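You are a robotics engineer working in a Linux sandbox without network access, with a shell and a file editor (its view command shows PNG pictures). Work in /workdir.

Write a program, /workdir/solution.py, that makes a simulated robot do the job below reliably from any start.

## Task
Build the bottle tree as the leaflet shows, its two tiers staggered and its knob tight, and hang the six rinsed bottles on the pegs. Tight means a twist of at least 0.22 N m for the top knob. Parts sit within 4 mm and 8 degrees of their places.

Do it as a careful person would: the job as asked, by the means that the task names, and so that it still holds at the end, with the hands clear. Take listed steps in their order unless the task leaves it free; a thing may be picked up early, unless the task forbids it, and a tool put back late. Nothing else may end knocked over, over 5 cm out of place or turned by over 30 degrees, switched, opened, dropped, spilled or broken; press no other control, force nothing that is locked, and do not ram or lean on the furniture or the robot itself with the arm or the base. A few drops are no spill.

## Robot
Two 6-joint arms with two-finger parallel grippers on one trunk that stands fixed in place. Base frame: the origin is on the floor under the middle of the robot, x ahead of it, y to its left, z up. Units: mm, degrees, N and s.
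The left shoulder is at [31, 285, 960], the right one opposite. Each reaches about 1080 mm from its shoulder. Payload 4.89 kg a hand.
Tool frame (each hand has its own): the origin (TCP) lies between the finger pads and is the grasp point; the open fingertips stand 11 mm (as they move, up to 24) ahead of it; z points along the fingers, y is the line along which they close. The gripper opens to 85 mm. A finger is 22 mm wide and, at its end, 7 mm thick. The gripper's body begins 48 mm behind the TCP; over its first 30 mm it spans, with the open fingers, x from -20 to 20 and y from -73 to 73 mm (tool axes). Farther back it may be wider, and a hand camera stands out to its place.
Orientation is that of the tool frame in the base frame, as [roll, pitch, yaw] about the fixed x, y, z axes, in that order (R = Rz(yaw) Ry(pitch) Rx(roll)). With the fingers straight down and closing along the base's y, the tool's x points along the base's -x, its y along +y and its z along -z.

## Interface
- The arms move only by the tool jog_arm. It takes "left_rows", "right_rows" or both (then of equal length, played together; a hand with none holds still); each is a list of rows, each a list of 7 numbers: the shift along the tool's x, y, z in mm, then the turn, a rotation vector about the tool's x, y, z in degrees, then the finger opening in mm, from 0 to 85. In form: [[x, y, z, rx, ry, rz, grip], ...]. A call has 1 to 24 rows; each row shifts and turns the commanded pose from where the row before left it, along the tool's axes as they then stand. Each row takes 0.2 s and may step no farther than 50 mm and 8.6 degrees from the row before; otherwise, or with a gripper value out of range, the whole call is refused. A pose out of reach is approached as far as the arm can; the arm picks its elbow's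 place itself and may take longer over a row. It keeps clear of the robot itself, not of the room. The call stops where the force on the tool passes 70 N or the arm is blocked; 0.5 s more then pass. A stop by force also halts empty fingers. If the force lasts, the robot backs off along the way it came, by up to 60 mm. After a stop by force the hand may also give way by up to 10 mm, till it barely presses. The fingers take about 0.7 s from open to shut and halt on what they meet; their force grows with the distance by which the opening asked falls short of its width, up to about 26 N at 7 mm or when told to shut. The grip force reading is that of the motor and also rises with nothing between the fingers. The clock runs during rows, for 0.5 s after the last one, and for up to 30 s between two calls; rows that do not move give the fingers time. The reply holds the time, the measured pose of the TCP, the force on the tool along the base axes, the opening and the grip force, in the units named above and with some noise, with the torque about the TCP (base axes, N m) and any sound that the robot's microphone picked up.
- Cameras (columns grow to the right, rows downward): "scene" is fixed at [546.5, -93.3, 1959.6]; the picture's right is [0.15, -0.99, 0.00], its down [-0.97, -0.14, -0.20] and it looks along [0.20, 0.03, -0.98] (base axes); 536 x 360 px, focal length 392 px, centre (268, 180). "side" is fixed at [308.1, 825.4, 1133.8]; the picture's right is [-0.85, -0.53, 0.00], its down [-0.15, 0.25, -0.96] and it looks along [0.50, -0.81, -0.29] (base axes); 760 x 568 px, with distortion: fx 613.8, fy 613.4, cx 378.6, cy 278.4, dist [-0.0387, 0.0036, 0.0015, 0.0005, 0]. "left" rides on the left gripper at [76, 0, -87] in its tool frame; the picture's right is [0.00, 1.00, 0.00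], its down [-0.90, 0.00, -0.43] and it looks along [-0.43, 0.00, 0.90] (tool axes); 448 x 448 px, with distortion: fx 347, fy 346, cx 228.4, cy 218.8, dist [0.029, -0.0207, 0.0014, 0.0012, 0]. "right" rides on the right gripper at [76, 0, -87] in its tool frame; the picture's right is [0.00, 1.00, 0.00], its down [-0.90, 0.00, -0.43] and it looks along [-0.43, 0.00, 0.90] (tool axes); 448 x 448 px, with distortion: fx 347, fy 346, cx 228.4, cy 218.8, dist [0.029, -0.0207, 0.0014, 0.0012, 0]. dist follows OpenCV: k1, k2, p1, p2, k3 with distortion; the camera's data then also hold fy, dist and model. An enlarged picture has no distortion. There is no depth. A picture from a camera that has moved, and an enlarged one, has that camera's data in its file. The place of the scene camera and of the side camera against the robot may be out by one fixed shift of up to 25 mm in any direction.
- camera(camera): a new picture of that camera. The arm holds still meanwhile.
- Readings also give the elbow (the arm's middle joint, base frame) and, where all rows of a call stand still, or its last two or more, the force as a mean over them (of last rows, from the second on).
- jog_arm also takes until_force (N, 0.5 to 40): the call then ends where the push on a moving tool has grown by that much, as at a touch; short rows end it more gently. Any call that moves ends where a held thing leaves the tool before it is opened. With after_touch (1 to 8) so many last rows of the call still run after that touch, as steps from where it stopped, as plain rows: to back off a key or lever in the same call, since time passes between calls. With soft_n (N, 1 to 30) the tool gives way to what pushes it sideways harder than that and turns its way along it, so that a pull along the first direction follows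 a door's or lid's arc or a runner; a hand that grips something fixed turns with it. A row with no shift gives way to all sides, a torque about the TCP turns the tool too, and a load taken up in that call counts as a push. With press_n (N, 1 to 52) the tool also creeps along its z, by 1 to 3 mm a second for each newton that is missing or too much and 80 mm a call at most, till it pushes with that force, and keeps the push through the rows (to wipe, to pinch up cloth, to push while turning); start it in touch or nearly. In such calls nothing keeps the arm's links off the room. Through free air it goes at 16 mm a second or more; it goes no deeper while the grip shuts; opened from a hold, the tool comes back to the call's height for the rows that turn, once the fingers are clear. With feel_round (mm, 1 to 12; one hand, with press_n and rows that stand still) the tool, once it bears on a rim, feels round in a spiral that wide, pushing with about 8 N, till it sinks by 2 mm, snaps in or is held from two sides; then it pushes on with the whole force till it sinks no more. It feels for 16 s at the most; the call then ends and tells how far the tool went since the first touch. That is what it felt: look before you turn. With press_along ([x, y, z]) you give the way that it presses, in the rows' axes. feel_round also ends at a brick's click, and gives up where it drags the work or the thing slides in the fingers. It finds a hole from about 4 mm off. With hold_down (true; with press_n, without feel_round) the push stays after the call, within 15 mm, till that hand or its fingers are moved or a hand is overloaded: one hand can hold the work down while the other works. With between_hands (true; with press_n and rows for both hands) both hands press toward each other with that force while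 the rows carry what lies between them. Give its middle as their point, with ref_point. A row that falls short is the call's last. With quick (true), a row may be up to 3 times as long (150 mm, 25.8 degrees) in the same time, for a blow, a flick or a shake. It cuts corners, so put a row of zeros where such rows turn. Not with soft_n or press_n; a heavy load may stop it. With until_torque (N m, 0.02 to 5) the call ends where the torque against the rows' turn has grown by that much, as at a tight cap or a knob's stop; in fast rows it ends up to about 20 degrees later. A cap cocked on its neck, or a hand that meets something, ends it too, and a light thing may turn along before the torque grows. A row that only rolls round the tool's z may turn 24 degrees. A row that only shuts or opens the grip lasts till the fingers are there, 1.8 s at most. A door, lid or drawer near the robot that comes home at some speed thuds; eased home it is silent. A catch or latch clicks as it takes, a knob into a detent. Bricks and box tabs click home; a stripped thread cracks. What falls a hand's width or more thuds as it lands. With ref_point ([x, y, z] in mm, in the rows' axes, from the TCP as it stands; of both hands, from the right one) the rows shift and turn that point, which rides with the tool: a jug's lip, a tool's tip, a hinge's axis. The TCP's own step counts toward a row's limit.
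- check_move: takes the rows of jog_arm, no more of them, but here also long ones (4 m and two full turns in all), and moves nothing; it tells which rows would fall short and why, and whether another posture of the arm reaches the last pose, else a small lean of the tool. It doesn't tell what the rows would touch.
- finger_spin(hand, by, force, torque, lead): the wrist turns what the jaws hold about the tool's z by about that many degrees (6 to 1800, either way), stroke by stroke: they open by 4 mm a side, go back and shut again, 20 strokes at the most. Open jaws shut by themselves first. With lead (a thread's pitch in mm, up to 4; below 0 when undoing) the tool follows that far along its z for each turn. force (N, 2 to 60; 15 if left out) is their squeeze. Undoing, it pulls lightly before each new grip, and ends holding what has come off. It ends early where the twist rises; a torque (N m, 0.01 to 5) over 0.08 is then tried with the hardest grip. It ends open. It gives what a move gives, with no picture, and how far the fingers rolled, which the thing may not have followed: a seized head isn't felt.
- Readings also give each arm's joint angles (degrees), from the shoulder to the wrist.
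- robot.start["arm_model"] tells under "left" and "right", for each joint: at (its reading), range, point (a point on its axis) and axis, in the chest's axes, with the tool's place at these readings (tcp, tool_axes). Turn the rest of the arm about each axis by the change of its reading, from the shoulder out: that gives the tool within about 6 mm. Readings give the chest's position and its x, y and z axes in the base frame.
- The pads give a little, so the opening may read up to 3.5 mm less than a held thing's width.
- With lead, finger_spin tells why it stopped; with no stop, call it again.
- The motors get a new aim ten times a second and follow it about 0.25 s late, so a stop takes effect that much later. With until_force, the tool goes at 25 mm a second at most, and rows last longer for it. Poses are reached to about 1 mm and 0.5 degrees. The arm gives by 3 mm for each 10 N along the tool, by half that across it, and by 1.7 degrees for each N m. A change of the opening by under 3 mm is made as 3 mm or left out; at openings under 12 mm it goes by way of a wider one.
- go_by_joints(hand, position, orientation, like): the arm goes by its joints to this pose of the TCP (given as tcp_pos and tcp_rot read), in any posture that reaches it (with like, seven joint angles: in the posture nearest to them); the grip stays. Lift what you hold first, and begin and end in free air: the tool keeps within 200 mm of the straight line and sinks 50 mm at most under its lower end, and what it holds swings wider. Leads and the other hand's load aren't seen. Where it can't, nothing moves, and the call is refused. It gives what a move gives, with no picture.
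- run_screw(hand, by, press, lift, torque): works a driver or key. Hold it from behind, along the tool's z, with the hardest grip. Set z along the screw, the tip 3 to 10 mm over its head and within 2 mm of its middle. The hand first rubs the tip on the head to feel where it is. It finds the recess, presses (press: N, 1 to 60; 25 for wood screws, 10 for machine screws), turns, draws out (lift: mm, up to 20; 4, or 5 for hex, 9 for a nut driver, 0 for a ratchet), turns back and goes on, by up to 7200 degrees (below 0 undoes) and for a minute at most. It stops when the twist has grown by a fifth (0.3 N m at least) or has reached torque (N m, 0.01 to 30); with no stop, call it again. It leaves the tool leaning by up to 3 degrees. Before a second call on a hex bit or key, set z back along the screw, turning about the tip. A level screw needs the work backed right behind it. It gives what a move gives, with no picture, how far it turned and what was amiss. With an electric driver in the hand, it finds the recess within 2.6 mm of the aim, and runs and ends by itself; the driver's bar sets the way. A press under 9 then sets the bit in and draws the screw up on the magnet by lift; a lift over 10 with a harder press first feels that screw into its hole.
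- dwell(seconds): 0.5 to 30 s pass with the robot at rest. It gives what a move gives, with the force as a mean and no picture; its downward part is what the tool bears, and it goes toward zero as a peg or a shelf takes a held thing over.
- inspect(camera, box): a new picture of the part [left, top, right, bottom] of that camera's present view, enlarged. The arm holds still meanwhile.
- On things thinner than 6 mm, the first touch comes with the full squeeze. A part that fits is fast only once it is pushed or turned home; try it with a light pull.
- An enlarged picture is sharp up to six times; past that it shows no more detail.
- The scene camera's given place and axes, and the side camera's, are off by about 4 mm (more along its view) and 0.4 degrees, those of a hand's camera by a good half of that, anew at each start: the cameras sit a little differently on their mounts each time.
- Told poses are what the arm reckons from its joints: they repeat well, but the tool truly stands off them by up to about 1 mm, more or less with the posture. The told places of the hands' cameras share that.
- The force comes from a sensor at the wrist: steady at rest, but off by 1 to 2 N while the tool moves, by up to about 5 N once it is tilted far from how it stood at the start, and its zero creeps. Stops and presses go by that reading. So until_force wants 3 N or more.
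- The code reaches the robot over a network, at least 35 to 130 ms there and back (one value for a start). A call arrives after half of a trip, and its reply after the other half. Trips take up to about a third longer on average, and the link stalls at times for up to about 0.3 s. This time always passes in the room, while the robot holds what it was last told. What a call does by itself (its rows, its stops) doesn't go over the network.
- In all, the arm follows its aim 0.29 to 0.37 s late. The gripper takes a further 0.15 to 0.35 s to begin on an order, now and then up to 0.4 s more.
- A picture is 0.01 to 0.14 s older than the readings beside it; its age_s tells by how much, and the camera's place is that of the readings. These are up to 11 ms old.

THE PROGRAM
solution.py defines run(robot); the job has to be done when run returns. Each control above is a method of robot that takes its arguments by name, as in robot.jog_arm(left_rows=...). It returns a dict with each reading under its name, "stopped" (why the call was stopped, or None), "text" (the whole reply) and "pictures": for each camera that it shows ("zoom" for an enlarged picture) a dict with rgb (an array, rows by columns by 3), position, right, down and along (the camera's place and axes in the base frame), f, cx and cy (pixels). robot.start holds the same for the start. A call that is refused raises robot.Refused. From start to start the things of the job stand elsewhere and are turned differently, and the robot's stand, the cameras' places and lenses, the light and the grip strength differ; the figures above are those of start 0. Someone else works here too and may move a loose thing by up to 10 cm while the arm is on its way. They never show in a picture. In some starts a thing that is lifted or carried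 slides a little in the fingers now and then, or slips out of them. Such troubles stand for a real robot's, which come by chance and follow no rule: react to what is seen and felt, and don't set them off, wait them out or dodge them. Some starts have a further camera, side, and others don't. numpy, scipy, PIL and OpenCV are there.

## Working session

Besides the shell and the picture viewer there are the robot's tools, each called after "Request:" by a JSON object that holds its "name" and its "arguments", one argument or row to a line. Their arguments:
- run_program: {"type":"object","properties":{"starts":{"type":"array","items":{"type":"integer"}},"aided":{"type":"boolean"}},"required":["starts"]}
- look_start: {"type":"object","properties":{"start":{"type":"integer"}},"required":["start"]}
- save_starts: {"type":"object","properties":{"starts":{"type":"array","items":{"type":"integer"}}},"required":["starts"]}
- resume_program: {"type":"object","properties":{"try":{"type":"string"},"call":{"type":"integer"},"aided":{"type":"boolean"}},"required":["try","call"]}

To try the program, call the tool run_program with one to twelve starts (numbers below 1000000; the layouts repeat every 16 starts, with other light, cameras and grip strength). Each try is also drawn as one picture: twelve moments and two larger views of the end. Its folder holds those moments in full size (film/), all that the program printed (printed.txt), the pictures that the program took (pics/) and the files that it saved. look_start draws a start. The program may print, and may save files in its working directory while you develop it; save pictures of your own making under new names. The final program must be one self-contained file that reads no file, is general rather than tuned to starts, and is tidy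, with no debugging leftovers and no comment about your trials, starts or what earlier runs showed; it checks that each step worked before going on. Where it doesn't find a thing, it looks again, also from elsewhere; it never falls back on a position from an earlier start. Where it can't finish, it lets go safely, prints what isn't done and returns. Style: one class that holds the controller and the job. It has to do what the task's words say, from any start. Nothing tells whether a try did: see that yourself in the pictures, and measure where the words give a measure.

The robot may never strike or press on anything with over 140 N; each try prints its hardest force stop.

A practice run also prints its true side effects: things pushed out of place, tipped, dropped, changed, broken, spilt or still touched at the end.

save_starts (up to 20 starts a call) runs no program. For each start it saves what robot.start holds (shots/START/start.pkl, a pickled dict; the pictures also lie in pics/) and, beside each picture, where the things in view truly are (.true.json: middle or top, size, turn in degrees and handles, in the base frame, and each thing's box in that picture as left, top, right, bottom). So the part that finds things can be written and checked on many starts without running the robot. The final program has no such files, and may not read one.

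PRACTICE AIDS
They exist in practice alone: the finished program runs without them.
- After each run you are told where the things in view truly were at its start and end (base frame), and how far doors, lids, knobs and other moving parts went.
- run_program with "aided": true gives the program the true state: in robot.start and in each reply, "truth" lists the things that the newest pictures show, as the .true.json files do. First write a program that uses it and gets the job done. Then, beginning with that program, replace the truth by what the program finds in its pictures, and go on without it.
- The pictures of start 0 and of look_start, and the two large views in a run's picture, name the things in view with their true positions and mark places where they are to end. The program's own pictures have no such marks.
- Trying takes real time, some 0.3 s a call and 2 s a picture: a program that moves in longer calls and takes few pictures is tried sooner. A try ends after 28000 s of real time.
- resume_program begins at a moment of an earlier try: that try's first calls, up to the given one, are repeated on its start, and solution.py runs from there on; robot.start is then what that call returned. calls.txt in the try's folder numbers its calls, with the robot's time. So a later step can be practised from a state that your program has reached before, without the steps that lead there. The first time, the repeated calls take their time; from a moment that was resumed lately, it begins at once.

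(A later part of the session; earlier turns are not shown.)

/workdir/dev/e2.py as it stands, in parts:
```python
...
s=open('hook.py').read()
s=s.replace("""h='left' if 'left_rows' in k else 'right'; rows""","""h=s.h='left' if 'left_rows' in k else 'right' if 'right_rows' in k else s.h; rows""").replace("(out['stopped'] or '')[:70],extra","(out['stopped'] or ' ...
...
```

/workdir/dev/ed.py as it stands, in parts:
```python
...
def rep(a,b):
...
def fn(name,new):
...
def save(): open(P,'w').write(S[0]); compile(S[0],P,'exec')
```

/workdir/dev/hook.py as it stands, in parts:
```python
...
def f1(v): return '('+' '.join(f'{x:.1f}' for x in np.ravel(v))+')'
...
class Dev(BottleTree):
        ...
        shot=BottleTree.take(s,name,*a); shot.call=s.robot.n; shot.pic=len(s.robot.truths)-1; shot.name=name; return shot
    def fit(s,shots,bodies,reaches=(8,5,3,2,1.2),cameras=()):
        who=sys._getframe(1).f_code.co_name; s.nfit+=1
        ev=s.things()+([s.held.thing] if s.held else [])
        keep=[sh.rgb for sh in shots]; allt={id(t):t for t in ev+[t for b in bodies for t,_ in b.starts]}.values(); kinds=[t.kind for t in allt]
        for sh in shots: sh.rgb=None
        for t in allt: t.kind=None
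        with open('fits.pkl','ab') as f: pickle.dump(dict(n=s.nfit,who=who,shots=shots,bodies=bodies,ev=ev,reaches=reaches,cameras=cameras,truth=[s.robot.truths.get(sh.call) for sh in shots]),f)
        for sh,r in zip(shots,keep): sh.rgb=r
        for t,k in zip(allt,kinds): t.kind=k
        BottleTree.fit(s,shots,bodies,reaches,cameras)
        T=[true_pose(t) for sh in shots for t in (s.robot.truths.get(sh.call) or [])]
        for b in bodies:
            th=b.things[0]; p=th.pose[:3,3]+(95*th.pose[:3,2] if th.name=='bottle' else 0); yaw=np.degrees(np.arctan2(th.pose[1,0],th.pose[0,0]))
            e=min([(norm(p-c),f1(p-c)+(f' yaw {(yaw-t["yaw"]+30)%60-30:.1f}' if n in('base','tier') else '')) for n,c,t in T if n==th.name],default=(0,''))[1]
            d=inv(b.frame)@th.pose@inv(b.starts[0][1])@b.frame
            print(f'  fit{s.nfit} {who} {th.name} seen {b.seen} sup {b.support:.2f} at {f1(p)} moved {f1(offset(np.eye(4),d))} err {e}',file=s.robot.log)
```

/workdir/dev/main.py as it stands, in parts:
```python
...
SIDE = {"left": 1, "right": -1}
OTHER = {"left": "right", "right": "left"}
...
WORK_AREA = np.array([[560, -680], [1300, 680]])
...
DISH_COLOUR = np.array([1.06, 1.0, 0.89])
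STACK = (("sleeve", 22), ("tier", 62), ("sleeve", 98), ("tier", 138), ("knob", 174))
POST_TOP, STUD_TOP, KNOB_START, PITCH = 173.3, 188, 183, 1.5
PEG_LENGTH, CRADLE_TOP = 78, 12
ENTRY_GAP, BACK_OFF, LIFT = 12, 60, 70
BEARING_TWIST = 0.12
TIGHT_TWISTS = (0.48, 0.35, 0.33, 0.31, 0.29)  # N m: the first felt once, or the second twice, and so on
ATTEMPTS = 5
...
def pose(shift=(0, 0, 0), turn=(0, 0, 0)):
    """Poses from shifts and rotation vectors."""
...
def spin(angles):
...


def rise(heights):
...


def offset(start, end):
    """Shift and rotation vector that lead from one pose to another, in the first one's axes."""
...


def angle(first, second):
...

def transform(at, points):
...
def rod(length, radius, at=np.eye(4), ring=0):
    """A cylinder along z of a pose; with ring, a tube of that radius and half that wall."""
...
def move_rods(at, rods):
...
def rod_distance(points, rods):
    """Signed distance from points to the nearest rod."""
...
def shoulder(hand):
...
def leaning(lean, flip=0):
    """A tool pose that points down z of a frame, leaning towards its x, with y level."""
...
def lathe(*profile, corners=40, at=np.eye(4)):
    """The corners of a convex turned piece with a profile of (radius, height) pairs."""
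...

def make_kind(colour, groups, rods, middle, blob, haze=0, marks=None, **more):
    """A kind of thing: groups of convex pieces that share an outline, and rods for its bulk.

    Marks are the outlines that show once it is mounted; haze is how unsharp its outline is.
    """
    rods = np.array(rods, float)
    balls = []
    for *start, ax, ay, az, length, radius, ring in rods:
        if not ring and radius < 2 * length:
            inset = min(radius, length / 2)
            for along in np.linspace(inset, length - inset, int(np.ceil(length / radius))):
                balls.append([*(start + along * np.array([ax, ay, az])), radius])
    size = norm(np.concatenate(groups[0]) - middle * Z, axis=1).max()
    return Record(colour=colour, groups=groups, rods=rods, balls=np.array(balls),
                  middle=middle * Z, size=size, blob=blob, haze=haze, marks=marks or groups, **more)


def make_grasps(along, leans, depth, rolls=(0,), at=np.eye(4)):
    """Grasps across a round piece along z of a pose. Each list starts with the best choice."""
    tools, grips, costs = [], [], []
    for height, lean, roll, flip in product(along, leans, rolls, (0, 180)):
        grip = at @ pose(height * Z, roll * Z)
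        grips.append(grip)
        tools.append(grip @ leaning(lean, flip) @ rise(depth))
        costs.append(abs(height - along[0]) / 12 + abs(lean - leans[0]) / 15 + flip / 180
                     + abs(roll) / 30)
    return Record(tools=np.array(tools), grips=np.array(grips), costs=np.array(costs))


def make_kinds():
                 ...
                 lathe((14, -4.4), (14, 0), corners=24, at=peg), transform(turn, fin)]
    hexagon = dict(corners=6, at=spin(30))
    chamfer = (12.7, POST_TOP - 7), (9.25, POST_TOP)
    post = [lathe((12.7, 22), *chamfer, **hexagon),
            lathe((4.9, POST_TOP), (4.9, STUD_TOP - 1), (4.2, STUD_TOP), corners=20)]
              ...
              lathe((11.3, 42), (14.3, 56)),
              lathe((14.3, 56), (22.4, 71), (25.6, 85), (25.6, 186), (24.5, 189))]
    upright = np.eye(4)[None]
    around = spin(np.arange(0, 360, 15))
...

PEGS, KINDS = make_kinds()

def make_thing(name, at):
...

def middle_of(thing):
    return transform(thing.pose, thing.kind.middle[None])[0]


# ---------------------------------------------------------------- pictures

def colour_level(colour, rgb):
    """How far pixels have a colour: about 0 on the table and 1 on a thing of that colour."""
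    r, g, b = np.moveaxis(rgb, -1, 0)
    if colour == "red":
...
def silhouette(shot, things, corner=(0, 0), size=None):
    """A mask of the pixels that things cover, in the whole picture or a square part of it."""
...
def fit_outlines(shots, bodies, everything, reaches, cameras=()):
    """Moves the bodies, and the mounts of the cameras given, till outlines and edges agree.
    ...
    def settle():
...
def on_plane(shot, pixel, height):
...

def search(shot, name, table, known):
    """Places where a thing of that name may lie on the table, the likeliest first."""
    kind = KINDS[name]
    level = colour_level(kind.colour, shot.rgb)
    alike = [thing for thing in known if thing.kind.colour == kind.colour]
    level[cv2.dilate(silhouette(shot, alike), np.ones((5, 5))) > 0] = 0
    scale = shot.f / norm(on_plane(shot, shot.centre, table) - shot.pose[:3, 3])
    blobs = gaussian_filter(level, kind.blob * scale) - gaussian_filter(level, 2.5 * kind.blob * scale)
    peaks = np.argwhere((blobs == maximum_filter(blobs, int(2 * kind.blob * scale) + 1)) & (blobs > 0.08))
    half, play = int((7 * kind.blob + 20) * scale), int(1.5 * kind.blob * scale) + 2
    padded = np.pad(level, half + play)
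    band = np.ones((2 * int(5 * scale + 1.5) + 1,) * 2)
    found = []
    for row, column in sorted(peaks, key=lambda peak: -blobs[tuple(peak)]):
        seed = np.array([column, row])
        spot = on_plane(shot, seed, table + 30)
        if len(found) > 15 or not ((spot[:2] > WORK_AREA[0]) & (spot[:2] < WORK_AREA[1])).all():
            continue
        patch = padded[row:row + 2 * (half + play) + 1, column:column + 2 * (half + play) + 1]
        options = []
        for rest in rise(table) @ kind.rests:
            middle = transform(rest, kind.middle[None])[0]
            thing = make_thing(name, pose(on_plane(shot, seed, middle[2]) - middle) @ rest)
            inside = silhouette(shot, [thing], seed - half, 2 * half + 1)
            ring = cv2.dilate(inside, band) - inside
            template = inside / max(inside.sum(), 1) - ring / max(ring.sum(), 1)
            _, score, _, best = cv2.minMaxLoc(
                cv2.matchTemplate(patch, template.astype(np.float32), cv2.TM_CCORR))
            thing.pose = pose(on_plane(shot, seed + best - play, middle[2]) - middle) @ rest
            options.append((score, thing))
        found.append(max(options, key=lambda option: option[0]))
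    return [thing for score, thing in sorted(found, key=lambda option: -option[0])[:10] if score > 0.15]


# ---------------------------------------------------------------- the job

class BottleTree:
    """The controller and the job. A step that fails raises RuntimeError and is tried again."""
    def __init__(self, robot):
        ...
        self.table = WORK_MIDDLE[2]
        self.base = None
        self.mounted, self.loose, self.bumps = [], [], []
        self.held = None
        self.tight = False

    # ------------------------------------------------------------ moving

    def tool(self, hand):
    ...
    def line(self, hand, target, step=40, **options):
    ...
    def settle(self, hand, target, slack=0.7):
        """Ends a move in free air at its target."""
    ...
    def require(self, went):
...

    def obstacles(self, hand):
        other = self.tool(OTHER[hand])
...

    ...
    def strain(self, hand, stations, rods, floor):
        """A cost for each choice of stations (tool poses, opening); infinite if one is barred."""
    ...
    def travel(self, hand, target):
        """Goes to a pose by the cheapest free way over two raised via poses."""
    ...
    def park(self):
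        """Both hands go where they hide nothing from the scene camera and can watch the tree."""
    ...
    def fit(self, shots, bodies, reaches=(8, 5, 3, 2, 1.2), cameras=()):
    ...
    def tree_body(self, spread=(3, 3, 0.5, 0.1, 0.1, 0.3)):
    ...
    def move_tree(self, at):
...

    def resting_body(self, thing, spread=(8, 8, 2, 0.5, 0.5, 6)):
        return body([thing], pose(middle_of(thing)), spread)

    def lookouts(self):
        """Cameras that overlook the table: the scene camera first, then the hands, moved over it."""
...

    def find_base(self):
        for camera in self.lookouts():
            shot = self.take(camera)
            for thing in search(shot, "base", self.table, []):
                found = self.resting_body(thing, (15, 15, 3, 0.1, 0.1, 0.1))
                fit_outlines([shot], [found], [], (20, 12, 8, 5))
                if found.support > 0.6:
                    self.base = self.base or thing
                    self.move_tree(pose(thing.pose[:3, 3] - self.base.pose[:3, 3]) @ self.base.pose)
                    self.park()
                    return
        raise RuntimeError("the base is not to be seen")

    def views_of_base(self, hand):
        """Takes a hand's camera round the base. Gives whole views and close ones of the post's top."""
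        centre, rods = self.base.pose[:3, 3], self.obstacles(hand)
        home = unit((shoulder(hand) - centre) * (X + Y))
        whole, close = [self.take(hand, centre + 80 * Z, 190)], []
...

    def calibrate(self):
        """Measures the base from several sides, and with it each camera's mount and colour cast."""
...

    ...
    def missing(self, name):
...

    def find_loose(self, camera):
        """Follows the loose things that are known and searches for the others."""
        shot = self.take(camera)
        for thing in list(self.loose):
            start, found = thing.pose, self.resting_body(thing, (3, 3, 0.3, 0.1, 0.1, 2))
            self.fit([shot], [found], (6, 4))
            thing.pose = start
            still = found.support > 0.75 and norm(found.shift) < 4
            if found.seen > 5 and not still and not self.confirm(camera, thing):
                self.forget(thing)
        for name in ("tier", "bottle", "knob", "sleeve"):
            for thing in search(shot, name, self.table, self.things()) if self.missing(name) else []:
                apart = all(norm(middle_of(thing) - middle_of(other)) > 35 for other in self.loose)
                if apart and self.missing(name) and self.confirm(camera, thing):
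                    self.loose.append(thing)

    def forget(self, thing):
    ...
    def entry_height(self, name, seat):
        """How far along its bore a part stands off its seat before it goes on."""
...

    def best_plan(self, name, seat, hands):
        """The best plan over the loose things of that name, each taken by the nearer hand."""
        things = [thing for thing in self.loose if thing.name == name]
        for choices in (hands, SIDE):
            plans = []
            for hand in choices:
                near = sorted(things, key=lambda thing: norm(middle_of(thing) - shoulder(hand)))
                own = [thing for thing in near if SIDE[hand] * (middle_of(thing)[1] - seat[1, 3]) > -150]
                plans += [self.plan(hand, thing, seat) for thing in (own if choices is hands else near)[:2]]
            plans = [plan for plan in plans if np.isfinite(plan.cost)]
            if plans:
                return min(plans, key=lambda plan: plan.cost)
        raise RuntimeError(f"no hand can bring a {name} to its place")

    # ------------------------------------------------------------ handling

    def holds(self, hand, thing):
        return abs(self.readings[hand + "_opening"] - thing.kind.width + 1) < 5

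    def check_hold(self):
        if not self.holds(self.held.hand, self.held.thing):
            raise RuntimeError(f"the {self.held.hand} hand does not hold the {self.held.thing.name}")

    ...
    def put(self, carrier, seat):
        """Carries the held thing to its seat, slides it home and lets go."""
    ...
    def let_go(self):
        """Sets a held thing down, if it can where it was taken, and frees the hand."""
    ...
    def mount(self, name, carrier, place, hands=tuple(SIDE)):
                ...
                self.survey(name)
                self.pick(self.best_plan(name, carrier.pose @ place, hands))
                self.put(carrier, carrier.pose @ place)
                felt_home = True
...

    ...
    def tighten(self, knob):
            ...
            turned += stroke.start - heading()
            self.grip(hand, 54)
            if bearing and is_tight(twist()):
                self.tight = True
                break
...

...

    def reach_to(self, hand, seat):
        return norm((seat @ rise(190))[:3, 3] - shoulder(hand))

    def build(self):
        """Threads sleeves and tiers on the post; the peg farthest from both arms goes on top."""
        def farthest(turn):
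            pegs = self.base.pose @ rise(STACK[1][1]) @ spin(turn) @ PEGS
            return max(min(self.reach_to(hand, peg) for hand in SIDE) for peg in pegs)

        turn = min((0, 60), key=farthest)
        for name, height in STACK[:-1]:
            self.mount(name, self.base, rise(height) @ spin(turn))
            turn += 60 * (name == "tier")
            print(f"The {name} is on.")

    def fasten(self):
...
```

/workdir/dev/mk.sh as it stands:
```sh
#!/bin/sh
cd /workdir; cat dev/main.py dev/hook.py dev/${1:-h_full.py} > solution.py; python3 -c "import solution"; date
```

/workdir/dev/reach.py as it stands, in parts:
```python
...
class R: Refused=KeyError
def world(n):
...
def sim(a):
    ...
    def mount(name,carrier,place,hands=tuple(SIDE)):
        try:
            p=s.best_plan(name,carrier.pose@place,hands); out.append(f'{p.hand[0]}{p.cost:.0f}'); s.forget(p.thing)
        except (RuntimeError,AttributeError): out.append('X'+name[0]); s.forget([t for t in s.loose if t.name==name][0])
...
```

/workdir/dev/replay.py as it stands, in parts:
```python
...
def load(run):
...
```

```bash
cd /workdir/dev; cp main.py main_v4.py; python3 - <<'E'
from ed import *
rep('''PEG_LENGTH, CRADLE_TOP = 78, 12
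ENTRY_GAP, BACK_OFF, LIFT = 12, 60, 70
''','''PEG_LENGTH, CRADLE_TOP, DISH_FLOOR = 78, 12, 8
ENTRY_GAP, BACK_OFF, LIFT, REACH = 12, 60, 70, 1055
FLAT, FREE = (6, 6, 0.3, 0.1, 0.1, 8), (4, 4, 6, 10, 10, 8)  # spreads of a thing at rest in a fit
''')
fn('make_kind','''
def make_kind(colour, groups, rods, middle, blob, rests, turns, grasps, **more):
    """A kind of thing: groups of convex pieces that share an outline, and rods for its bulk.

    Rests are families of poses in which it can lie, the usual one first. Turns and flips leave its
    shape as it is. Marks are the outlines that show once it is mounted; haze is how unsharp they are.
    """
    rods = np.array(rods, float)
    balls = []
    for *start, ax, ay, az, length, radius, ring in rods:
        if not ring and radius < 2 * length:
            inset = min(radius, length / 2)
            for along in np.linspace(inset, length - inset, int(np.ceil(length / radius))):
                balls.append([*(start + along * np.array([ax, ay, az])), radius])
    tools, grips, costs = map(np.array, zip(*grasps))
    return Record(
        colour=colour, groups=groups, rods=rods, balls=np.array(balls), middle=middle * Z, blob=blob,
        size=norm(np.concatenate(groups[0]) - middle * Z, axis=1).max(), rests=rests, turns=turns,
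        grasps=Record(tools=tools, grips=grips, costs=costs),
        **{"marks": groups, "haze": 0, "flips": [], **more})
''')
fn('make_grasps','''
def make_grasps(along, leans, depth=0, rolls=(0,), at=np.eye(4), extra=0):
    """Grasps across a round piece along z of a pose. Each list starts with the best choice."""
    grasps = []
    for height, lean, roll, flip in product(along, leans, rolls, (0, 180)):
        grip = at @ pose(height * Z, roll * Z)
        cost = abs(height - along[0]) / 12 + abs(lean - leans[0]) / 15 + flip / 180 + abs(roll) / 30
        grasps.append((grip @ leaning(lean, flip) @ rise(depth), grip, cost + extra))
    return grasps


def lying(height, tilt, headings):
    return rise(height) @ spin(headings) @ pose(turn=-tilt * Y)
''')
a=S[0].index('    upright = np.eye(4)[None]'); b=S[0].index('PEGS, KINDS = make_kinds()')
S[0]=S[0][:a]+'''    upright, around = spin([0]), spin(range(0, 360, 15))
    return pegs, {
        "base": make_kind(
            "pale", [[lathe((119.8, 2), (125, 28), corners=72)], post, [lathe(*chamfer, **hexagon)]],
            [rod(28, 3, ring=122), rod(DISH_FLOOR, 122), rod(22, 30), rod(POST_TOP, 12.7), rod(STUD_TOP, 5)],
            middle=25, blob=70, rests=[upright], turns=spin(range(0, 360, 60)), width=22, opening=56,
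            grasps=make_grasps((70, 85), (50, 40, 60), at=spin(30))),
        "sleeve": make_kind(
            "pale", [[lathe((20, 0), (20, 40))]], [rod(40, 20)], marks=[[lathe((13.8, 40))]],
            middle=25, blob=13, count=2, rests=[upright, lying(20, 90, range(0, 180, 20))],
            turns=around, flips=[lying(40, 180, 0)], width=40, opening=58,
            grasps=make_grasps((25,), (50, 45, 55, 60))
            + make_grasps((24,), (55, 45, 65, 30, 0, 90), depth=-7, extra=25)),
        "tier": make_kind(
            "red", [tier],
            [rod(36, 22)] + [rod(PEG_LENGTH, 6.5, peg) for peg in pegs]
            + [rod(30, 14, peg @ rise(-30)) for peg in pegs],
            middle=30, blob=20, count=2, rests=[spin(range(0, 120, 5)), lying(19, 59, range(0, 360, 6))],
            turns=spin([0, 120, 240]), width=13, opening=40,
            grasps=make_grasps((45,), (0, 15, -15, 30, -30, 45, -45), rolls=range(-90, 91, 15), at=collar)),
        "knob": make_kind(
            "red", [[lathe((19.8, 0), (19.8, 25.6), (18, 27.8), (13.5, 30.4), (8.5, 32), (2, 32.8))]],
            [rod(33, 20)], middle=25, blob=13, count=1,
            rests=[upright, lying(20, 90, range(0, 360, 30)), lying(33, 180, [0])],
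            turns=around, width=40, opening=58,
            grasps=make_grasps((26,), (30, 20, 40, 50))
            + make_grasps((19,), (50, 35, 65, 0, 90), depth=-7, extra=25)
            + make_grasps((13,), (130, 145, 115), depth=-7, extra=25)),
        "bottle": make_kind(
            "green", [bottle], [rod(60, 14), rod(20, 22, rise(55)), rod(120, 27, rise(70))],
            middle=112, blob=22, haze=1.3, count=6, rests=[lying(32, 90, range(0, 360, 6))],
            turns=around, width=54, opening=70,
            grasps=make_grasps((112, 100, 124, 90, 135), (75, 90, 60, 105, 45, 120, 30), depth=-5)),
    }


'''+S[0][b:]
rep('''def middle_of(thing):
    return transform(thing.pose, thing.kind.middle[None])[0]
''','''def middle_of(thing):
    return transform(thing.pose, thing.kind.middle[None])[0]


def lay_thing(name, rest, spot):
    """A thing in a pose of rest, with its middle over a spot."""
    middle = middle_of(make_thing(name, rest))
    return make_thing(name, pose(spot - middle * (X + Y)) @ rest)
''')
fn('search','''
def search(shot, name, table, known):
    """For each place where a thing of that name may lie, the likeliest first, guesses at its pose."""
    kind = KINDS[name]
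    level = colour_level(kind.colour, shot.rgb)
    alike = [thing for thing in known if thing.kind.colour == kind.colour]
    level[cv2.dilate(silhouette(shot, alike), np.ones((5, 5))) > 0] = 0
    scale = shot.f / norm(on_plane(shot, shot.centre, table) - shot.pose[:3, 3])
    blobs = gaussian_filter(level, kind.blob * scale) - gaussian_filter(level, 2.5 * kind.blob * scale)
    peaks = np.argwhere((blobs == maximum_filter(blobs, int(2 * kind.blob * scale) + 1)) & (blobs > 0.08))
    half, play = int((7 * kind.blob + 20) * scale), int(1.5 * kind.blob * scale) + 2
    padded = np.pad(level, half + play)
    band = np.ones((2 * int(5 * scale + 1.5) + 1,) * 2)

    def guess(seed, rest):
        height = middle_of(make_thing(name, rest))[2]
        thing = lay_thing(name, rest, on_plane(shot, seed, table + height) - height * Z)
        inside = silhouette(shot, [thing], seed - half, 2 * half + 1)
        ring = cv2.dilate(inside, band) - inside
        template = inside / max(inside.sum(), 1) - ring / max(ring.sum(), 1)
        patch = padded[seed[1]:, seed[0]:][:2 * (half + play) + 1, :2 * (half + play) + 1]
        _, score, _, best = cv2.minMaxLoc(cv2.matchTemplate(patch, template.astype(np.float32), cv2.TM_CCORR))
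        thing = lay_thing(name, rest, on_plane(shot, seed + best - play, table + height) - height * Z)
        thing.score = score
        return thing

    places = []
    for seed in sorted(peaks[:, ::-1], key=lambda peak: -blobs[peak[1], peak[0]]):
        spot = on_plane(shot, seed, table + 30)[:2]
        if len(places) < 16 and ((spot > WORK_AREA[0]) & (spot < WORK_AREA[1])).all():
            usual, *others = (sorted((guess(seed, rest) for rest in family), key=lambda thing: -thing.score)
                              for family in kind.rests)
            guesses = sum((family[:12] for family in others), usual[:1])
            places.append((max(thing.score for thing in guesses), guesses))
    return [guesses for score, guesses in sorted(places, key=lambda place: -place[0])[:10] if score > 0.15]
''')
rep('''        self.base = None
        self.mounted, self.loose, self.bumps = [], [], []
''','''        self.base = self.base_home = None
        self.mounted, self.loose = [], []
        self.layout = []  # the loose things as they lay at first
        self.bumps = []  # rods where a finger has met something
''')
fn('obstacles','''
    def bulk(self, things):
        """Rods for these things and for the cradles that the bottles lay in."""
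        cradles = [rod(CRADLE_TOP, 60, pose((thing.pose @ rise(135))[:3, 3] * (X + Y) + self.table * Z))
                   for thing in self.layout if thing.name == "bottle"]
        rods = [move_rods(thing.pose, thing.kind.rods) for thing in things]
        return np.concatenate([*rods, np.reshape(cradles + self.bumps, (-1, 9))])

    def obstacles(self, hand, without=()):
        things = [thing for thing in self.things() if all(thing is not other for other in without)]
        return np.r_[self.bulk(things), [rod(420, 130, self.tool(OTHER[hand]) @ rise(-380))]]
''')
rep("    def resting_body(self, thing, spread=(8, 8, 2, 0.5, 0.5, 6)):","    def resting_body(self, thing, spread):")
fn('find_base','''
    def find_base(self):
        """Finds where the base stands. Gives how far that is from where it was thought to be."""
        for camera in self.lookouts():
            shot = self.take(camera)
            for thing, in search(shot, "base", self.table, []):
                found = self.resting_body(thing, (15, 15, 3, 0.1, 0.1, 0.1))
                fit_outlines([shot], [found], [], (20, 12, 8, 5))
                if found.support > 0.6:
                    if not self.base:
                        self.base, self.base_home = thing, thing.pose[:3, 3]
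                    shift = thing.pose[:3, 3] - self.base.pose[:3, 3]
                    self.move_tree(pose(shift) @ self.base.pose)
                    self.park()
                    return norm(shift[:2])
        raise RuntimeError("the base is not to be seen")
''')
fn('calibrate','''
    def fit_base(self, shots, details):
        """Fits the base and the cameras' mounts to pictures from all sides. False if they disagree."""
        cameras = list(self.cameras.values())
        errors = [camera.error for camera in cameras]
        self.fit(shots, [self.tree_body((20, 20, 5, 0.05, 0.05, 0.1))], (35, 25, 15, 8, 4, 2), cameras)
        options = []
        for start in self.base.pose @ spin(range(-60, 60, 15)):
            self.move_tree(start)
            tree = self.tree_body((1, 1, 1, 0.05, 0.05, 8))
            self.fit(details, [tree], (4, 2, 1.2, 0.8, 0.5))
            options.append((tree.support, self.base.pose))
        self.move_tree(max(options, key=lambda option: option[0])[1])
        tree = self.tree_body((3, 3, 3, 0.05, 0.05, 3))
        self.fit(shots + details, [tree], (2, 1.2, 0.8, 0.8), cameras)
        if tree.support < 0.55:
            for camera, error in zip(cameras, errors):
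                camera.error = error
        return tree.support >= 0.55

    def calibrate(self):
        """Measures the base from several sides, and with it each camera's mount and colour cast."""
        self.find_base()
        for _ in range(ATTEMPTS):
            shots, details = [self.take("scene", middle_of(self.base), 200)], []
            for hand in SIDE:
                whole, close = self.views_of_base(hand)
                shots += whole
                details += close
            if self.find_base() < 4 and self.fit_base(shots, details):
                break
            print("The base has moved while it was measured.")
        else:
            raise RuntimeError("the base could not be measured")
        self.table = self.base.pose[2, 3]
        for camera in self.cameras.values():
            colour = np.median(np.concatenate([shot.rgb[silhouette(shot, [self.base]) > 0]
                                               for shot in shots if shot.camera is camera]), axis=0)
            camera.gain = camera.gain * DISH_COLOUR * colour[1] / colour
''')
fn('confirm','''
    def views(self, cameras, things):
        """Pictures that are enlarged to take in these things."""
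        middles = np.array([middle_of(thing) for thing in things])
        centre = (middles.min(0) + middles.max(0)) / 2
        radius = norm(middles - centre, axis=1).max() + things[0].kind.size + 20
        return [self.take(camera, centre, radius) for camera in cameras]

    def match(self, shots, guess, spread):
        """A guess at a loose thing, fitted to pictures and scored by how far they bear it out."""
        thing = make_thing(guess.name, guess.pose)
        found = self.resting_body(thing, spread)
        self.fit(shots, [found], (12, 8, 5, 3, 2))
        apart = all(norm(middle_of(thing) - middle_of(other)) > 30 for other in self.loose)
        thing.score = found.support * (found.seen > 15 and apart)
        return thing

    def identify(self, camera, guesses):
        """Takes the best of the guesses as a loose thing if all cameras bear it out."""
        shots = self.views([camera], guesses)
        guesses = sorted((self.match(shots, guess, FLAT) for guess in guesses), key=lambda thing: -thing.score)
        guesses = [guess for guess in guesses[:10] if guess.score > 0.4]
        if not guesses:
            return
        shots += self.views([other for other in self.cameras if other != camera], guesses)
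        for shot in shots:
            shot.spread = np.repeat((1, 0.1), 3)
        flat = [self.match(shots, guess, FLAT) for guess in guesses]
        free = [self.match(shots, guess, FREE) for guess in flat]
        for thing in flat:
            usual = angle(thing.pose[:3, 2], Z) - angle(thing.kind.rests[0][0, :3, 2], Z)
            thing.score += 0.15 if abs(usual) < 5 else 0.08
        best = max(flat + free, key=lambda thing: thing.score)
        if best.score > 0.72:
            self.loose.append(best)
            if sum(thing.name == best.name for thing in self.layout) < best.kind.count:
                self.layout.append(make_thing(best.name, best.pose))

    def places(self, shot, name):
        """Guesses, place by place. A sleeve is as pale as the dish, so all of that is tried for it."""
        centre = self.base.pose[:3, 3]
        for guesses in search(shot, name, self.table, self.things()):
            for thing in guesses:
                if norm((middle_of(thing) - centre)[:2]) < 110:
                    thing.pose = rise(DISH_FLOOR) @ thing.pose
            yield guesses
        if name == "sleeve":
            spots = [np.array([x, y, DISH_FLOOR]) for x, y in product(range(-99, 100, 18), repeat=2)]
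            yield [lay_thing(name, rest, centre + spot) for spot in spots if 42 < norm(spot) < 108
                   for family in KINDS[name].rests for rest in family[::2]]
''')
fn('find_loose','''
    def find_loose(self, camera):
        """Follows the loose things that are known and searches for the others."""
        shot = self.take(camera)
        for thing in list(self.loose):
            start, found = thing.pose, self.resting_body(thing, (3, 3, 0.3, 0.1, 0.1, 2))
            self.fit([shot], [found], (6, 4))
            thing.pose = start
            if found.seen > 5 and (found.support < 0.75 or norm(found.shift) > 4):
                self.forget(thing)
                self.identify(camera, [thing])
        for name in ("bottle", "tier", "knob", "sleeve"):
            for guesses in self.places(shot, name) if self.missing(name) else []:
                if self.missing(name):
                    self.identify(camera, guesses)
''')
fn('plan','''
    def way_on(self, name, seat):
        """The poses through which a part goes home."""
        return seat @ rise(np.linspace(self.entry_height(name, seat), 0, 4))

    def plan(self, hand, thing, way):
        """The cheapest grasp with which a hand can take a thing and set it down along a way."""
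        kind, grasps = thing.kind, thing.kind.grasps
        rods, others = self.obstacles(hand), self.obstacles(hand, [thing])
        take_turns = np.concatenate([kind.turns, *(flip @ kind.turns for flip in kind.flips)])
        take = thing.pose @ take_turns @ grasps.tools[:, None]
        taking = self.strain(hand, [(take @ rise(back), kind.opening) for back in (0, -BACK_OFF)], rods, self.table)
        taking += self.strain(hand, [(rise(up) @ take, kind.width) for up in (0, LIFT)], others, self.table)
        stations = [(at @ kind.turns @ grasps.tools[:, None], kind.width) for at in way]
        stations += [(stations[-1][0] @ rise(back), kind.width + 14) for back in (0, -BACK_OFF / 2, -BACK_OFF)]
        putting = self.strain(hand, stations, others, self.table)
        costs = grasps.costs + taking.min(1) + putting.min(1)
        best = costs.argmin()
        return Record(cost=costs[best], hand=hand, thing=thing, hold=inv(grasps.tools[best]),
                      grip=grasps.grips[best], take_turn=take_turns[taking[best].argmin()],
                      put_turn=kind.turns[putting[best].argmin()])

    def cheapest(self, choices, way):
        """The cheapest plan for any of these pairs of a hand and a thing, if there is one."""
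        plans = [self.plan(hand, thing, way) for hand, thing in choices]
        return min((plan for plan in plans if np.isfinite(plan.cost)), key=lambda plan: plan.cost, default=None)
''')
fn('best_plan','''
    def best_plan(self, name, seat, hands):
        """A plan for a loose thing of that name; if it can be, with one of these hands from its side."""
        things, way = [thing for thing in self.loose if thing.name == name], self.way_on(name, seat)
        own = []
        for hand in hands:
            near = [thing for thing in things if SIDE[hand] * (middle_of(thing)[1] - seat[1, 3]) > -150]
            near.sort(key=lambda thing: norm(middle_of(thing) - shoulder(hand)))
            own += [(hand, thing) for thing in near[:2]]
        return self.cheapest(own, way) or self.cheapest(product(SIDE, things), way)

    def free_spots(self, size):
        """The roomiest spots between the places where the things lay at first."""
        middles = [middle_of(thing) * (X + Y) + self.table * Z for thing in self.layout]
        spots = np.concatenate([np.linspace(*pair, 7) for pair in product(middles, repeat=2)])
        spots, chosen = spots[spots[:, 0] < self.base.pose[0, 3] + 40], []
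        room = rod_distance(spots + 10 * Z, self.bulk(self.things()))
        while len(chosen) < 3 and room.max() > size + 10:
            chosen.append(spots[room.argmax()])
            room[norm(spots - chosen[-1], axis=1) < 80] = 0
        return chosen
''')
fn('pick','''
    def seize(self, plan):
        """Looks at a thing from close by and closes the fingers on it."""
        hand, thing = plan.hand, plan.thing
        thing.pose = thing.pose @ plan.take_turn
        self.opening[hand] = float(thing.kind.opening)
        self.travel(hand, thing.pose @ inv(plan.hold) @ rise(-BACK_OFF))
        shot = self.take(hand, middle_of(thing), thing.kind.size + 25)
        shot.spread = shot.spread / 10
        found = self.resting_body(thing, (8, 8, 0.3, 0.3, 0.3, 6))
        self.fit([shot], [found], (10, 7, 4, 2, 1.2))
        if found.support < 0.5:
            self.forget(thing)
            raise RuntimeError(f"the {thing.name} is no longer where it was")
        grasp = thing.pose @ inv(plan.hold)
        self.settle(hand, grasp @ rise(-BACK_OFF))
        if not self.line(hand, grasp, 10, until_force=7):
            for side in (-1, 1):
                fingertip = pose((-11, side * (thing.kind.opening / 2 + 4), 14), 90 * Y)
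                self.bumps.append(rod(22, 2, self.tool(hand) @ fingertip))
            self.line(hand, grasp @ rise(-BACK_OFF), 20)
            raise RuntimeError(f"the {hand} hand met something on its way to the {thing.name}")
        self.settle(hand, grasp)
        plan.hold, plan.origin, self.bumps = inv(self.tool(hand)) @ thing.pose, thing.pose, []
        self.grip(hand, max(thing.kind.width - 12, 0))

    def release(self, hand, opening):
        self.held = None
        self.grip(hand, opening)
        self.line(hand, self.tool(hand) @ rise(-BACK_OFF), 20)

    def pick(self, plan):
        self.seize(plan)
        self.held = plan
        self.forget(plan.thing)
        self.check_hold()
        self.require(self.line(plan.hand, rise(LIFT) @ self.tool(plan.hand), 20))
        self.check_hold()
''')
rep('''                self.held = None
                self.grip(hand, plan.thing.kind.width + 14)
                self.line(hand, self.tool(hand) @ rise(-BACK_OFF), 20)
                return
''','''                self.release(hand, plan.thing.kind.width + 14)
                return
''')
rep('''        self.held = None
        self.grip(hand, thing.kind.opening)
        self.line(hand, self.tool(hand) @ rise(-BACK_OFF), 20, until_force=10)
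''','''        self.release(hand, thing.kind.opening)

    def set_aside(self, name, seat):
        """Moves a thing that no hand can bring to its seat to where one can."""
        things, kind = [thing for thing in self.loose if thing.name == name], KINDS[name]
        for family, spot in product(kind.rests[:2], self.free_spots(kind.size)):
            for rest in family[::max(len(family) // 6, 1)]:
                moved = lay_thing(name, rest, spot)
                if self.cheapest(product(SIDE, [moved]), self.way_on(name, seat)):
                    plan = self.cheapest(product(SIDE, things), rise([LIFT, 0]) @ moved.pose)
                    if plan:
                        self.pick(plan)
                        plan.origin = moved.pose @ plan.put_turn
                        self.let_go()
                        return
        raise RuntimeError(f"no hand can bring a {name} to its place")

    def reach_to(self, hand, peg):
        return norm((peg @ rise(190))[:3, 3] - shoulder(hand))

    def farthest(self, at, turns=(0, 60)):
        """How far the nearer arm has to reach to the farthest bottle of a tree on a base there."""
        pegs = np.concatenate([at @ rise(STACK[1][1]) @ spin(turn) @ PEGS for turn in turns])
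        return max(min(self.reach_to(hand, peg) for hand in SIDE) for peg in pegs)

    def draw_near(self):
        """Draws the bare base, by its post, to a place within reach near where it stood at first."""
        start = self.base.pose
        if self.mounted or self.farthest(start) < REACH:
            return
        rim, rods = lathe((125, 10), (125, 28)), self.bulk(self.loose)
        for step in sorted(product(range(-40, 1, 5), range(-30, 31, 10), [0]), key=norm):
            shift = (self.base_home + step - start[:3, 3]) * (X + Y)
            way = pose(np.linspace(shift / 5, shift, 5)) @ start
            if self.farthest(way[-1]) < REACH - 6 and rod_distance(transform(way, rim), rods).min() > 10:
                plan = self.cheapest(product(SIDE, [self.base]), way)
                if plan:
                    self.seize(plan)
                    self.line(plan.hand, pose(shift) @ self.tool(plan.hand), 8, until_force=35)
                    self.release(plan.hand, self.base.kind.opening)
                    self.calibrate()
                    print("The base is drawn within reach.")
                return
''')
rep('''                self.pick(self.best_plan(name, carrier.pose @ place, hands))
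                self.put(''','''                self.draw_near()
                plan = self.best_plan(name, carrier.pose @ place, hands)
                if not plan:
                    self.set_aside(name, carrier.pose @ place)
                    continue
                self.pick(plan)
                self.put(''')
rep('''    def reach_to(self, hand, seat):
        return norm((seat @ rise(190))[:3, 3] - shoulder(hand))

''','')
fn('build','''
    def build(self):
        """Threads sleeves and tiers on the post; the peg farthest from both arms goes on top."""
        for name, height in STACK[:-1]:
            tiers = [thing for thing in self.mounted if thing.name == "tier"]
            if tiers:
                turn = round(offset(self.base.pose, tiers[0].pose)[1][2] / 60) * 60 + 60
            else:
                turn = min((0, 60), key=lambda turn: self.farthest(self.base.pose, [turn]))
            self.mount(name, self.base, rise(height) @ spin(turn))
            print(f"The {name} is on.")
''')
rep('''        self.grip(hand, 54)
        self.line(hand, self.tool(hand) @ rise(-BACK_OFF), 20)
''','''        self.release(hand, 54)
''')
save()
E
sed -i 's/    if hasattr(s,.note_layout.*/    s.layout=[make_thing(t.name,t.pose) for t in s.loose]; s.base_home=s.base.pose[:3,3]/' reach.py
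cat > t_plan.py <<'E'
from reach import *
import time
if __name__=='__main__':
    A=[]
    for n in range(16):
        b=world(n).base.pose; A.append((n,round(b[0,3]),round(b[1,3]),round(np.degrees(np.arctan2(b[1,0],b[0,0])))))
    A.append((13,861,24,-85))
    with mp.Pool(2) as p:
        for r in p.imap(sim,A): print(r)
E
export OMP_NUM_THREADS=1 OPENBLAS_NUM_THREADS=1; time python3 t_plan.py
```

```text
(0, 888, -59, -86) l31 r6 l32 l5 r15 [140 lean15] r29 l13 r14 l18 r12 l15
(1, 880, -64, -83) l32 r5 l33 l11 r15 [145 lean10] r28 l13 r14 l16 r12 l15
(2, 866, -71, -93) r31 r6 r30 l4 l15 [190 lean0] r17 l13 r14 l19 r12 l16
(3, 874, -5, -85) l31 l4 l30 r5 r15 [135 lean20] l24 r13 l15 r18 l12 r15
(4, 881, 15, -85) l31 r6 l30 l8 r15 [120 lean15] l24 r13 l15 r18 l12 r15
(5, 865, 1, -93) r31 r4 r30 l5 l15 [135 lean15] r24 l13 r15 l17 r12 l16
(6, 886, -44, -172) r31 r5 r30 l5 l14 [145 lean20] r18 l14 l17 r98 r13 l14
(7, 873, -34, -95) l31 r5 r30 l5 l15 [145 lean15] r24 l13 r15 l18 r12 l15
(8, 878, -39, -173) r31 r5 r31 l9 l14 [140 lean15] r16 l14 l17 r78 r13 l14
(9, 849, -66, 1) r31 l6 l30 r7 l15 [190 lean0] r13 l15 l14 r49 r14 l14
(10, 866, -6, -92) r31 r5 l42 l17 l15 [135 lean15] r24 l13 r15 l17 r12 l16
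(11, 901, -59, -79) r31 l5 l30 r6 r14 [135 lean20] l21 r14 l15 r26 l13 r14
(12, 881, 55, -99) l31 r4 r30 l5 l15 [135 lean10] r23 l13 r15 l20 r12 l15
(13, 820, 45, -85) l31 l6 l30 r5 l26 [190 lean0] l15 r13 l14 r14 l12 r15
(14, 862, 2, -87) r31 l5 l33 r7 l15 [135 lean15] l24 r13 l14 r17 l12 r15
(15, 879, -50, -92) r31 r6 r32 l7 r18 [135 lean10] r25 l13 r14 l19 r12 l16
(13, 861, 24, -85) l31 l6 l30 r6 l106 [150 lean10] l21 r13 l14 r17 l12 r15
real	0m30.862s
user	0m50.713s
sys	0m9.521s
```

```bash
cd /workdir/dev; sed -i 's/extra=25/extra=60/g' main.py; cat > t_id.py <<'E'
"offline: identification of fallen things from drop.pkl"
from reach import *
import time
def test(n):
    D=pickle.load(open(f'/workdir/runs/014_start{n}/drop.pkl','rb')); s=world(n); s.base.pose=D['base']; s.table=D['table']; s.loose=[]; s.layout=[]
    s.cameras={sh.name:sh.camera for sh in D['shots'][:3]}; used=[]
    def take(name,target=None,radius=None):
        if target is None: sh=[sh for sh in D['shots'][:3] if sh.name==name][0]
        else:
            sh=min([sh for sh in D['shots'][3:] if sh.name==name],key=lambda sh:norm(sh.about['centre']-target))
            if norm(sh.about['centre']-target)>50: 
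                sh=[sh for sh in D['shots'][:3] if sh.name==name][0]
                if radius>150: sh=[sh for sh in D['shots'][3:] if sh.name==name and 'sleeve' in sh.about['name'] and norm(sh.about['centre']-target)<130 and not any(norm(middle_of(t)-sh.about['centre'])<20 for t in s.loose)]; sh=sh[0] if sh else D['shots'][0]
        used.append(sh); return copy.copy(sh)
    s.take=take; t0=time.process_time()
    for _ in range(2): s.find_loose('scene')
    out=[f'start {n} cpu {time.process_time()-t0:.0f}']
    for t in D['truth']:
        k={'eeve':'sleeve','tier':'tier','knob':'knob','ttle':'bottle'}.get(t['name'][-4:])
        if not k: continue
        def cs(th): return [transform(th.pose@spin(a),np.array([{'sleeve':(0,0,20),'knob':(0,0,16.5),'tier':(23,0,49),'bottle':(0,0,95)}[k]],float))[0] for a in(0,120,240)]
        c=[(norm(p-t['centre']),p,th) for th in s.loose if th.name==k for p in cs(th)]
        d,p,th=min(c,key=lambda c:c[0],default=(99,0,0))
        out.append(f"  {k} tilt {t['tilt']} z {t['centre'][2]}: "+(f"err {f1(p-t['centre'])} tilt {angle(th.pose[:3,2],Z):.0f} score {th.score:.2f}" if d<40 else 'MISSED'))
    out.append(f'  found {len(s.loose)}')
    return '\n'.join(out)
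if __name__=='__main__':
    with mp.Pool(2) as p:
        for r in p.imap(test,(0,2,3,5)): print(r)
E
export OMP_NUM_THREADS=1 OPENBLAS_NUM_THREADS=1; time python3 t_id.py
```

```text
start 0 cpu 10
  sleeve tilt 90 z 768.0: err (0.1 0.4 0.8) tilt 90 score 0.96
  tier tilt 59 z 774.0: err (1.5 0.5 1.1) tilt 59 score 1.02
  bottle tilt 90 z 773.0: err (-0.2 -0.9 0.0) tilt 90 score 0.96
  bottle tilt 90 z 773.0: err (-0.4 -1.1 -0.0) tilt 90 score 1.07
  bottle tilt 90 z 773.0: err (-0.1 -1.1 0.0) tilt 90 score 0.99
  sleeve tilt 90 z 768.0: err (-0.2 0.7 0.9) tilt 90 score 0.83
  tier tilt 59 z 774.0: err (0.8 0.9 1.2) tilt 59 score 1.03
  bottle tilt 85 z 774.0: err (-0.5 0.5 1.4) tilt 95 score 0.90
  bottle tilt 90 z 767.0: err (-2.9 1.0 5.8) tilt 90 score 0.79
  bottle tilt 90 z 773.0: err (1.5 -0.2 0.0) tilt 90 score 1.10
  knob tilt 180 z 764.0: err (0.1 -0.0 1.4) tilt 180 score 1.02
  found 11
start 2 cpu 10
  sleeve tilt 90 z 65.0: MISSED
  tier tilt 60 z 774.0: err (-1.1 0.2 1.4) tilt 59 score 1.00
  bottle tilt 90 z 773.0: err (0.4 -0.3 0.2) tilt 90 score 1.07
  bottle tilt 85 z 775.0: err (-1.6 0.0 2.4) tilt 96 score 0.91
  bottle tilt 90 z 767.0: err (-1.7 -0.2 5.9) tilt 90 score 0.98
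  sleeve tilt 90 z 768.0: err (-0.2 -0.4 1.0) tilt 90 score 0.77
  tier tilt 59 z 774.0: err (0.6 1.0 1.4) tilt 59 score 1.03
  bottle tilt 90 z 773.0: err (0.5 0.3 0.2) tilt 90 score 1.05
  bottle tilt 90 z 773.0: err (1.6 -0.1 0.2) tilt 90 score 0.97
  bottle tilt 90 z 773.0: err (1.1 0.0 0.2) tilt 90 score 0.96
  knob tilt 180 z 764.0: err (0.0 0.3 1.6) tilt 180 score 1.05
  found 10
start 3 cpu 6
  sleeve tilt 90 z 759.0: err (-0.7 -1.7 1.6) tilt 90 score 0.93
  tier tilt 45 z 790.0: err (0.0 -1.1 -0.9) tilt 45 score 0.94
  bottle tilt 90 z 773.0: err (-0.1 -1.3 -0.3) tilt 90 score 1.07
  bottle tilt 96 z 768.0: err (-1.9 -2.2 0.9) tilt 84 score 0.74
  bottle tilt 90 z 773.0: err (-1.0 -1.9 -0.3) tilt 90 score 1.05
  sleeve tilt 90 z 768.0: err (-0.0 -1.4 0.5) tilt 90 score 0.86
  tier tilt 0 z 797.0: err (0.4 -0.2 0.6) tilt 0 score 1.09
  bottle tilt 90 z 773.0: err (-0.9 -1.2 -0.2) tilt 90 score 1.03
  bottle tilt 90 z 767.0: err (-2.4 -0.4 5.4) tilt 90 score 1.01
  bottle tilt 90 z 773.0: err (1.7 -1.2 -0.3) tilt 90 score 1.06
  knob tilt 89 z 768.0: err (-0.3 -1.2 0.6) tilt 90 score 0.79
  found 11
start 5 cpu 11
  sleeve tilt 180 z 760.0: err (0.2 -0.5 0.8) tilt 0 score 1.01
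  tier tilt 59 z 804.0: err (0.8 -0.1 0.7) tilt 59 score 1.06
  bottle tilt 90 z 773.0: err (1.8 -0.6 -0.1) tilt 90 score 1.10
  bottle tilt 90 z 767.0: err (-2.5 0.3 5.7) tilt 90 score 1.07
  bottle tilt 90 z 773.0: err (0.8 -0.6 -0.1) tilt 90 score 1.10
  sleeve tilt 180 z 768.0: MISSED
  tier tilt 52 z 806.0: err (-0.5 -0.3 -0.0) tilt 52 score 0.94
  bottle tilt 90 z 773.0: err (-0.2 -0.0 -0.0) tilt 90 score 1.00
  bottle tilt 90 z 773.0: err (-0.1 0.4 -0.1) tilt 90 score 0.95
  bottle tilt 90 z 773.0: err (0.1 -0.7 -0.0) tilt 90 score 1.10
  knob tilt 38 z 773.0: MISSED
  found 9
real	0m21.532s
user	0m37.422s
sys	0m0.499s
```

```bash
cd /workdir/dev; python3 - <<'E'
s=open('hook.py').read()
s=s.replace("""        who=sys._getframe(1).f_code.co_name; s.nfit+=1
""","""        who=sys._getframe(1).f_code.co_name
        if who in('match','find_loose'): return BottleTree.fit(s,shots,bodies,reaches,cameras)
        s.nfit+=1
""")
s=s.replace("""    def fit(s,shots""","""    def identify(s,camera,guesses):
        n=len(s.loose); BottleTree.identify(s,camera,guesses)
        if len(s.loose)>n:
            th=s.loose[-1]; k=th.name; P=[transform(th.pose@spin(a),np.array([{'sleeve':(0,0,20),'knob':(0,0,16.5),'tier':(23,0,49),'bottle':(0,0,95)}[k]],float))[0] for a in(0,120,240)]
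            T=[t for tr in list(s.robot.truths.values())[-3:] for t in tr or [] if t['name'].endswith(k)]
            e=min([(norm(p-t['centre']),f1(p-t['centre'])+f" truetilt {t['tilt']}") for p in P for t in T],default=(0,''))[1]
            print(f'  identify {k} by {camera} of {len(guesses)} score {th.score:.2f} at {f1(middle_of(th))} tilt {angle(th.pose[:3,2],Z):.0f} err {e}',file=s.robot.log)
        else: print(f'  reject {guesses[0].name} of {len(guesses)} at {f1(middle_of(guesses[0]))}',file=s.robot.log)
    def seize(s,plan):
        print(f'  plan {plan.thing.name} {plan.hand} cost {plan.cost:.0f} grasp {f1(inv(plan.hold)[:3,3])} lean {angle(inv(plan.hold)[:3,2],-Z):.0f}',file=s.robot.log); BottleTree.seize(s,plan)
    def fit(s,shots""")
open('hook.py','w').write(s)
E
./mk.sh
```

```text
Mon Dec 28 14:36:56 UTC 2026
```

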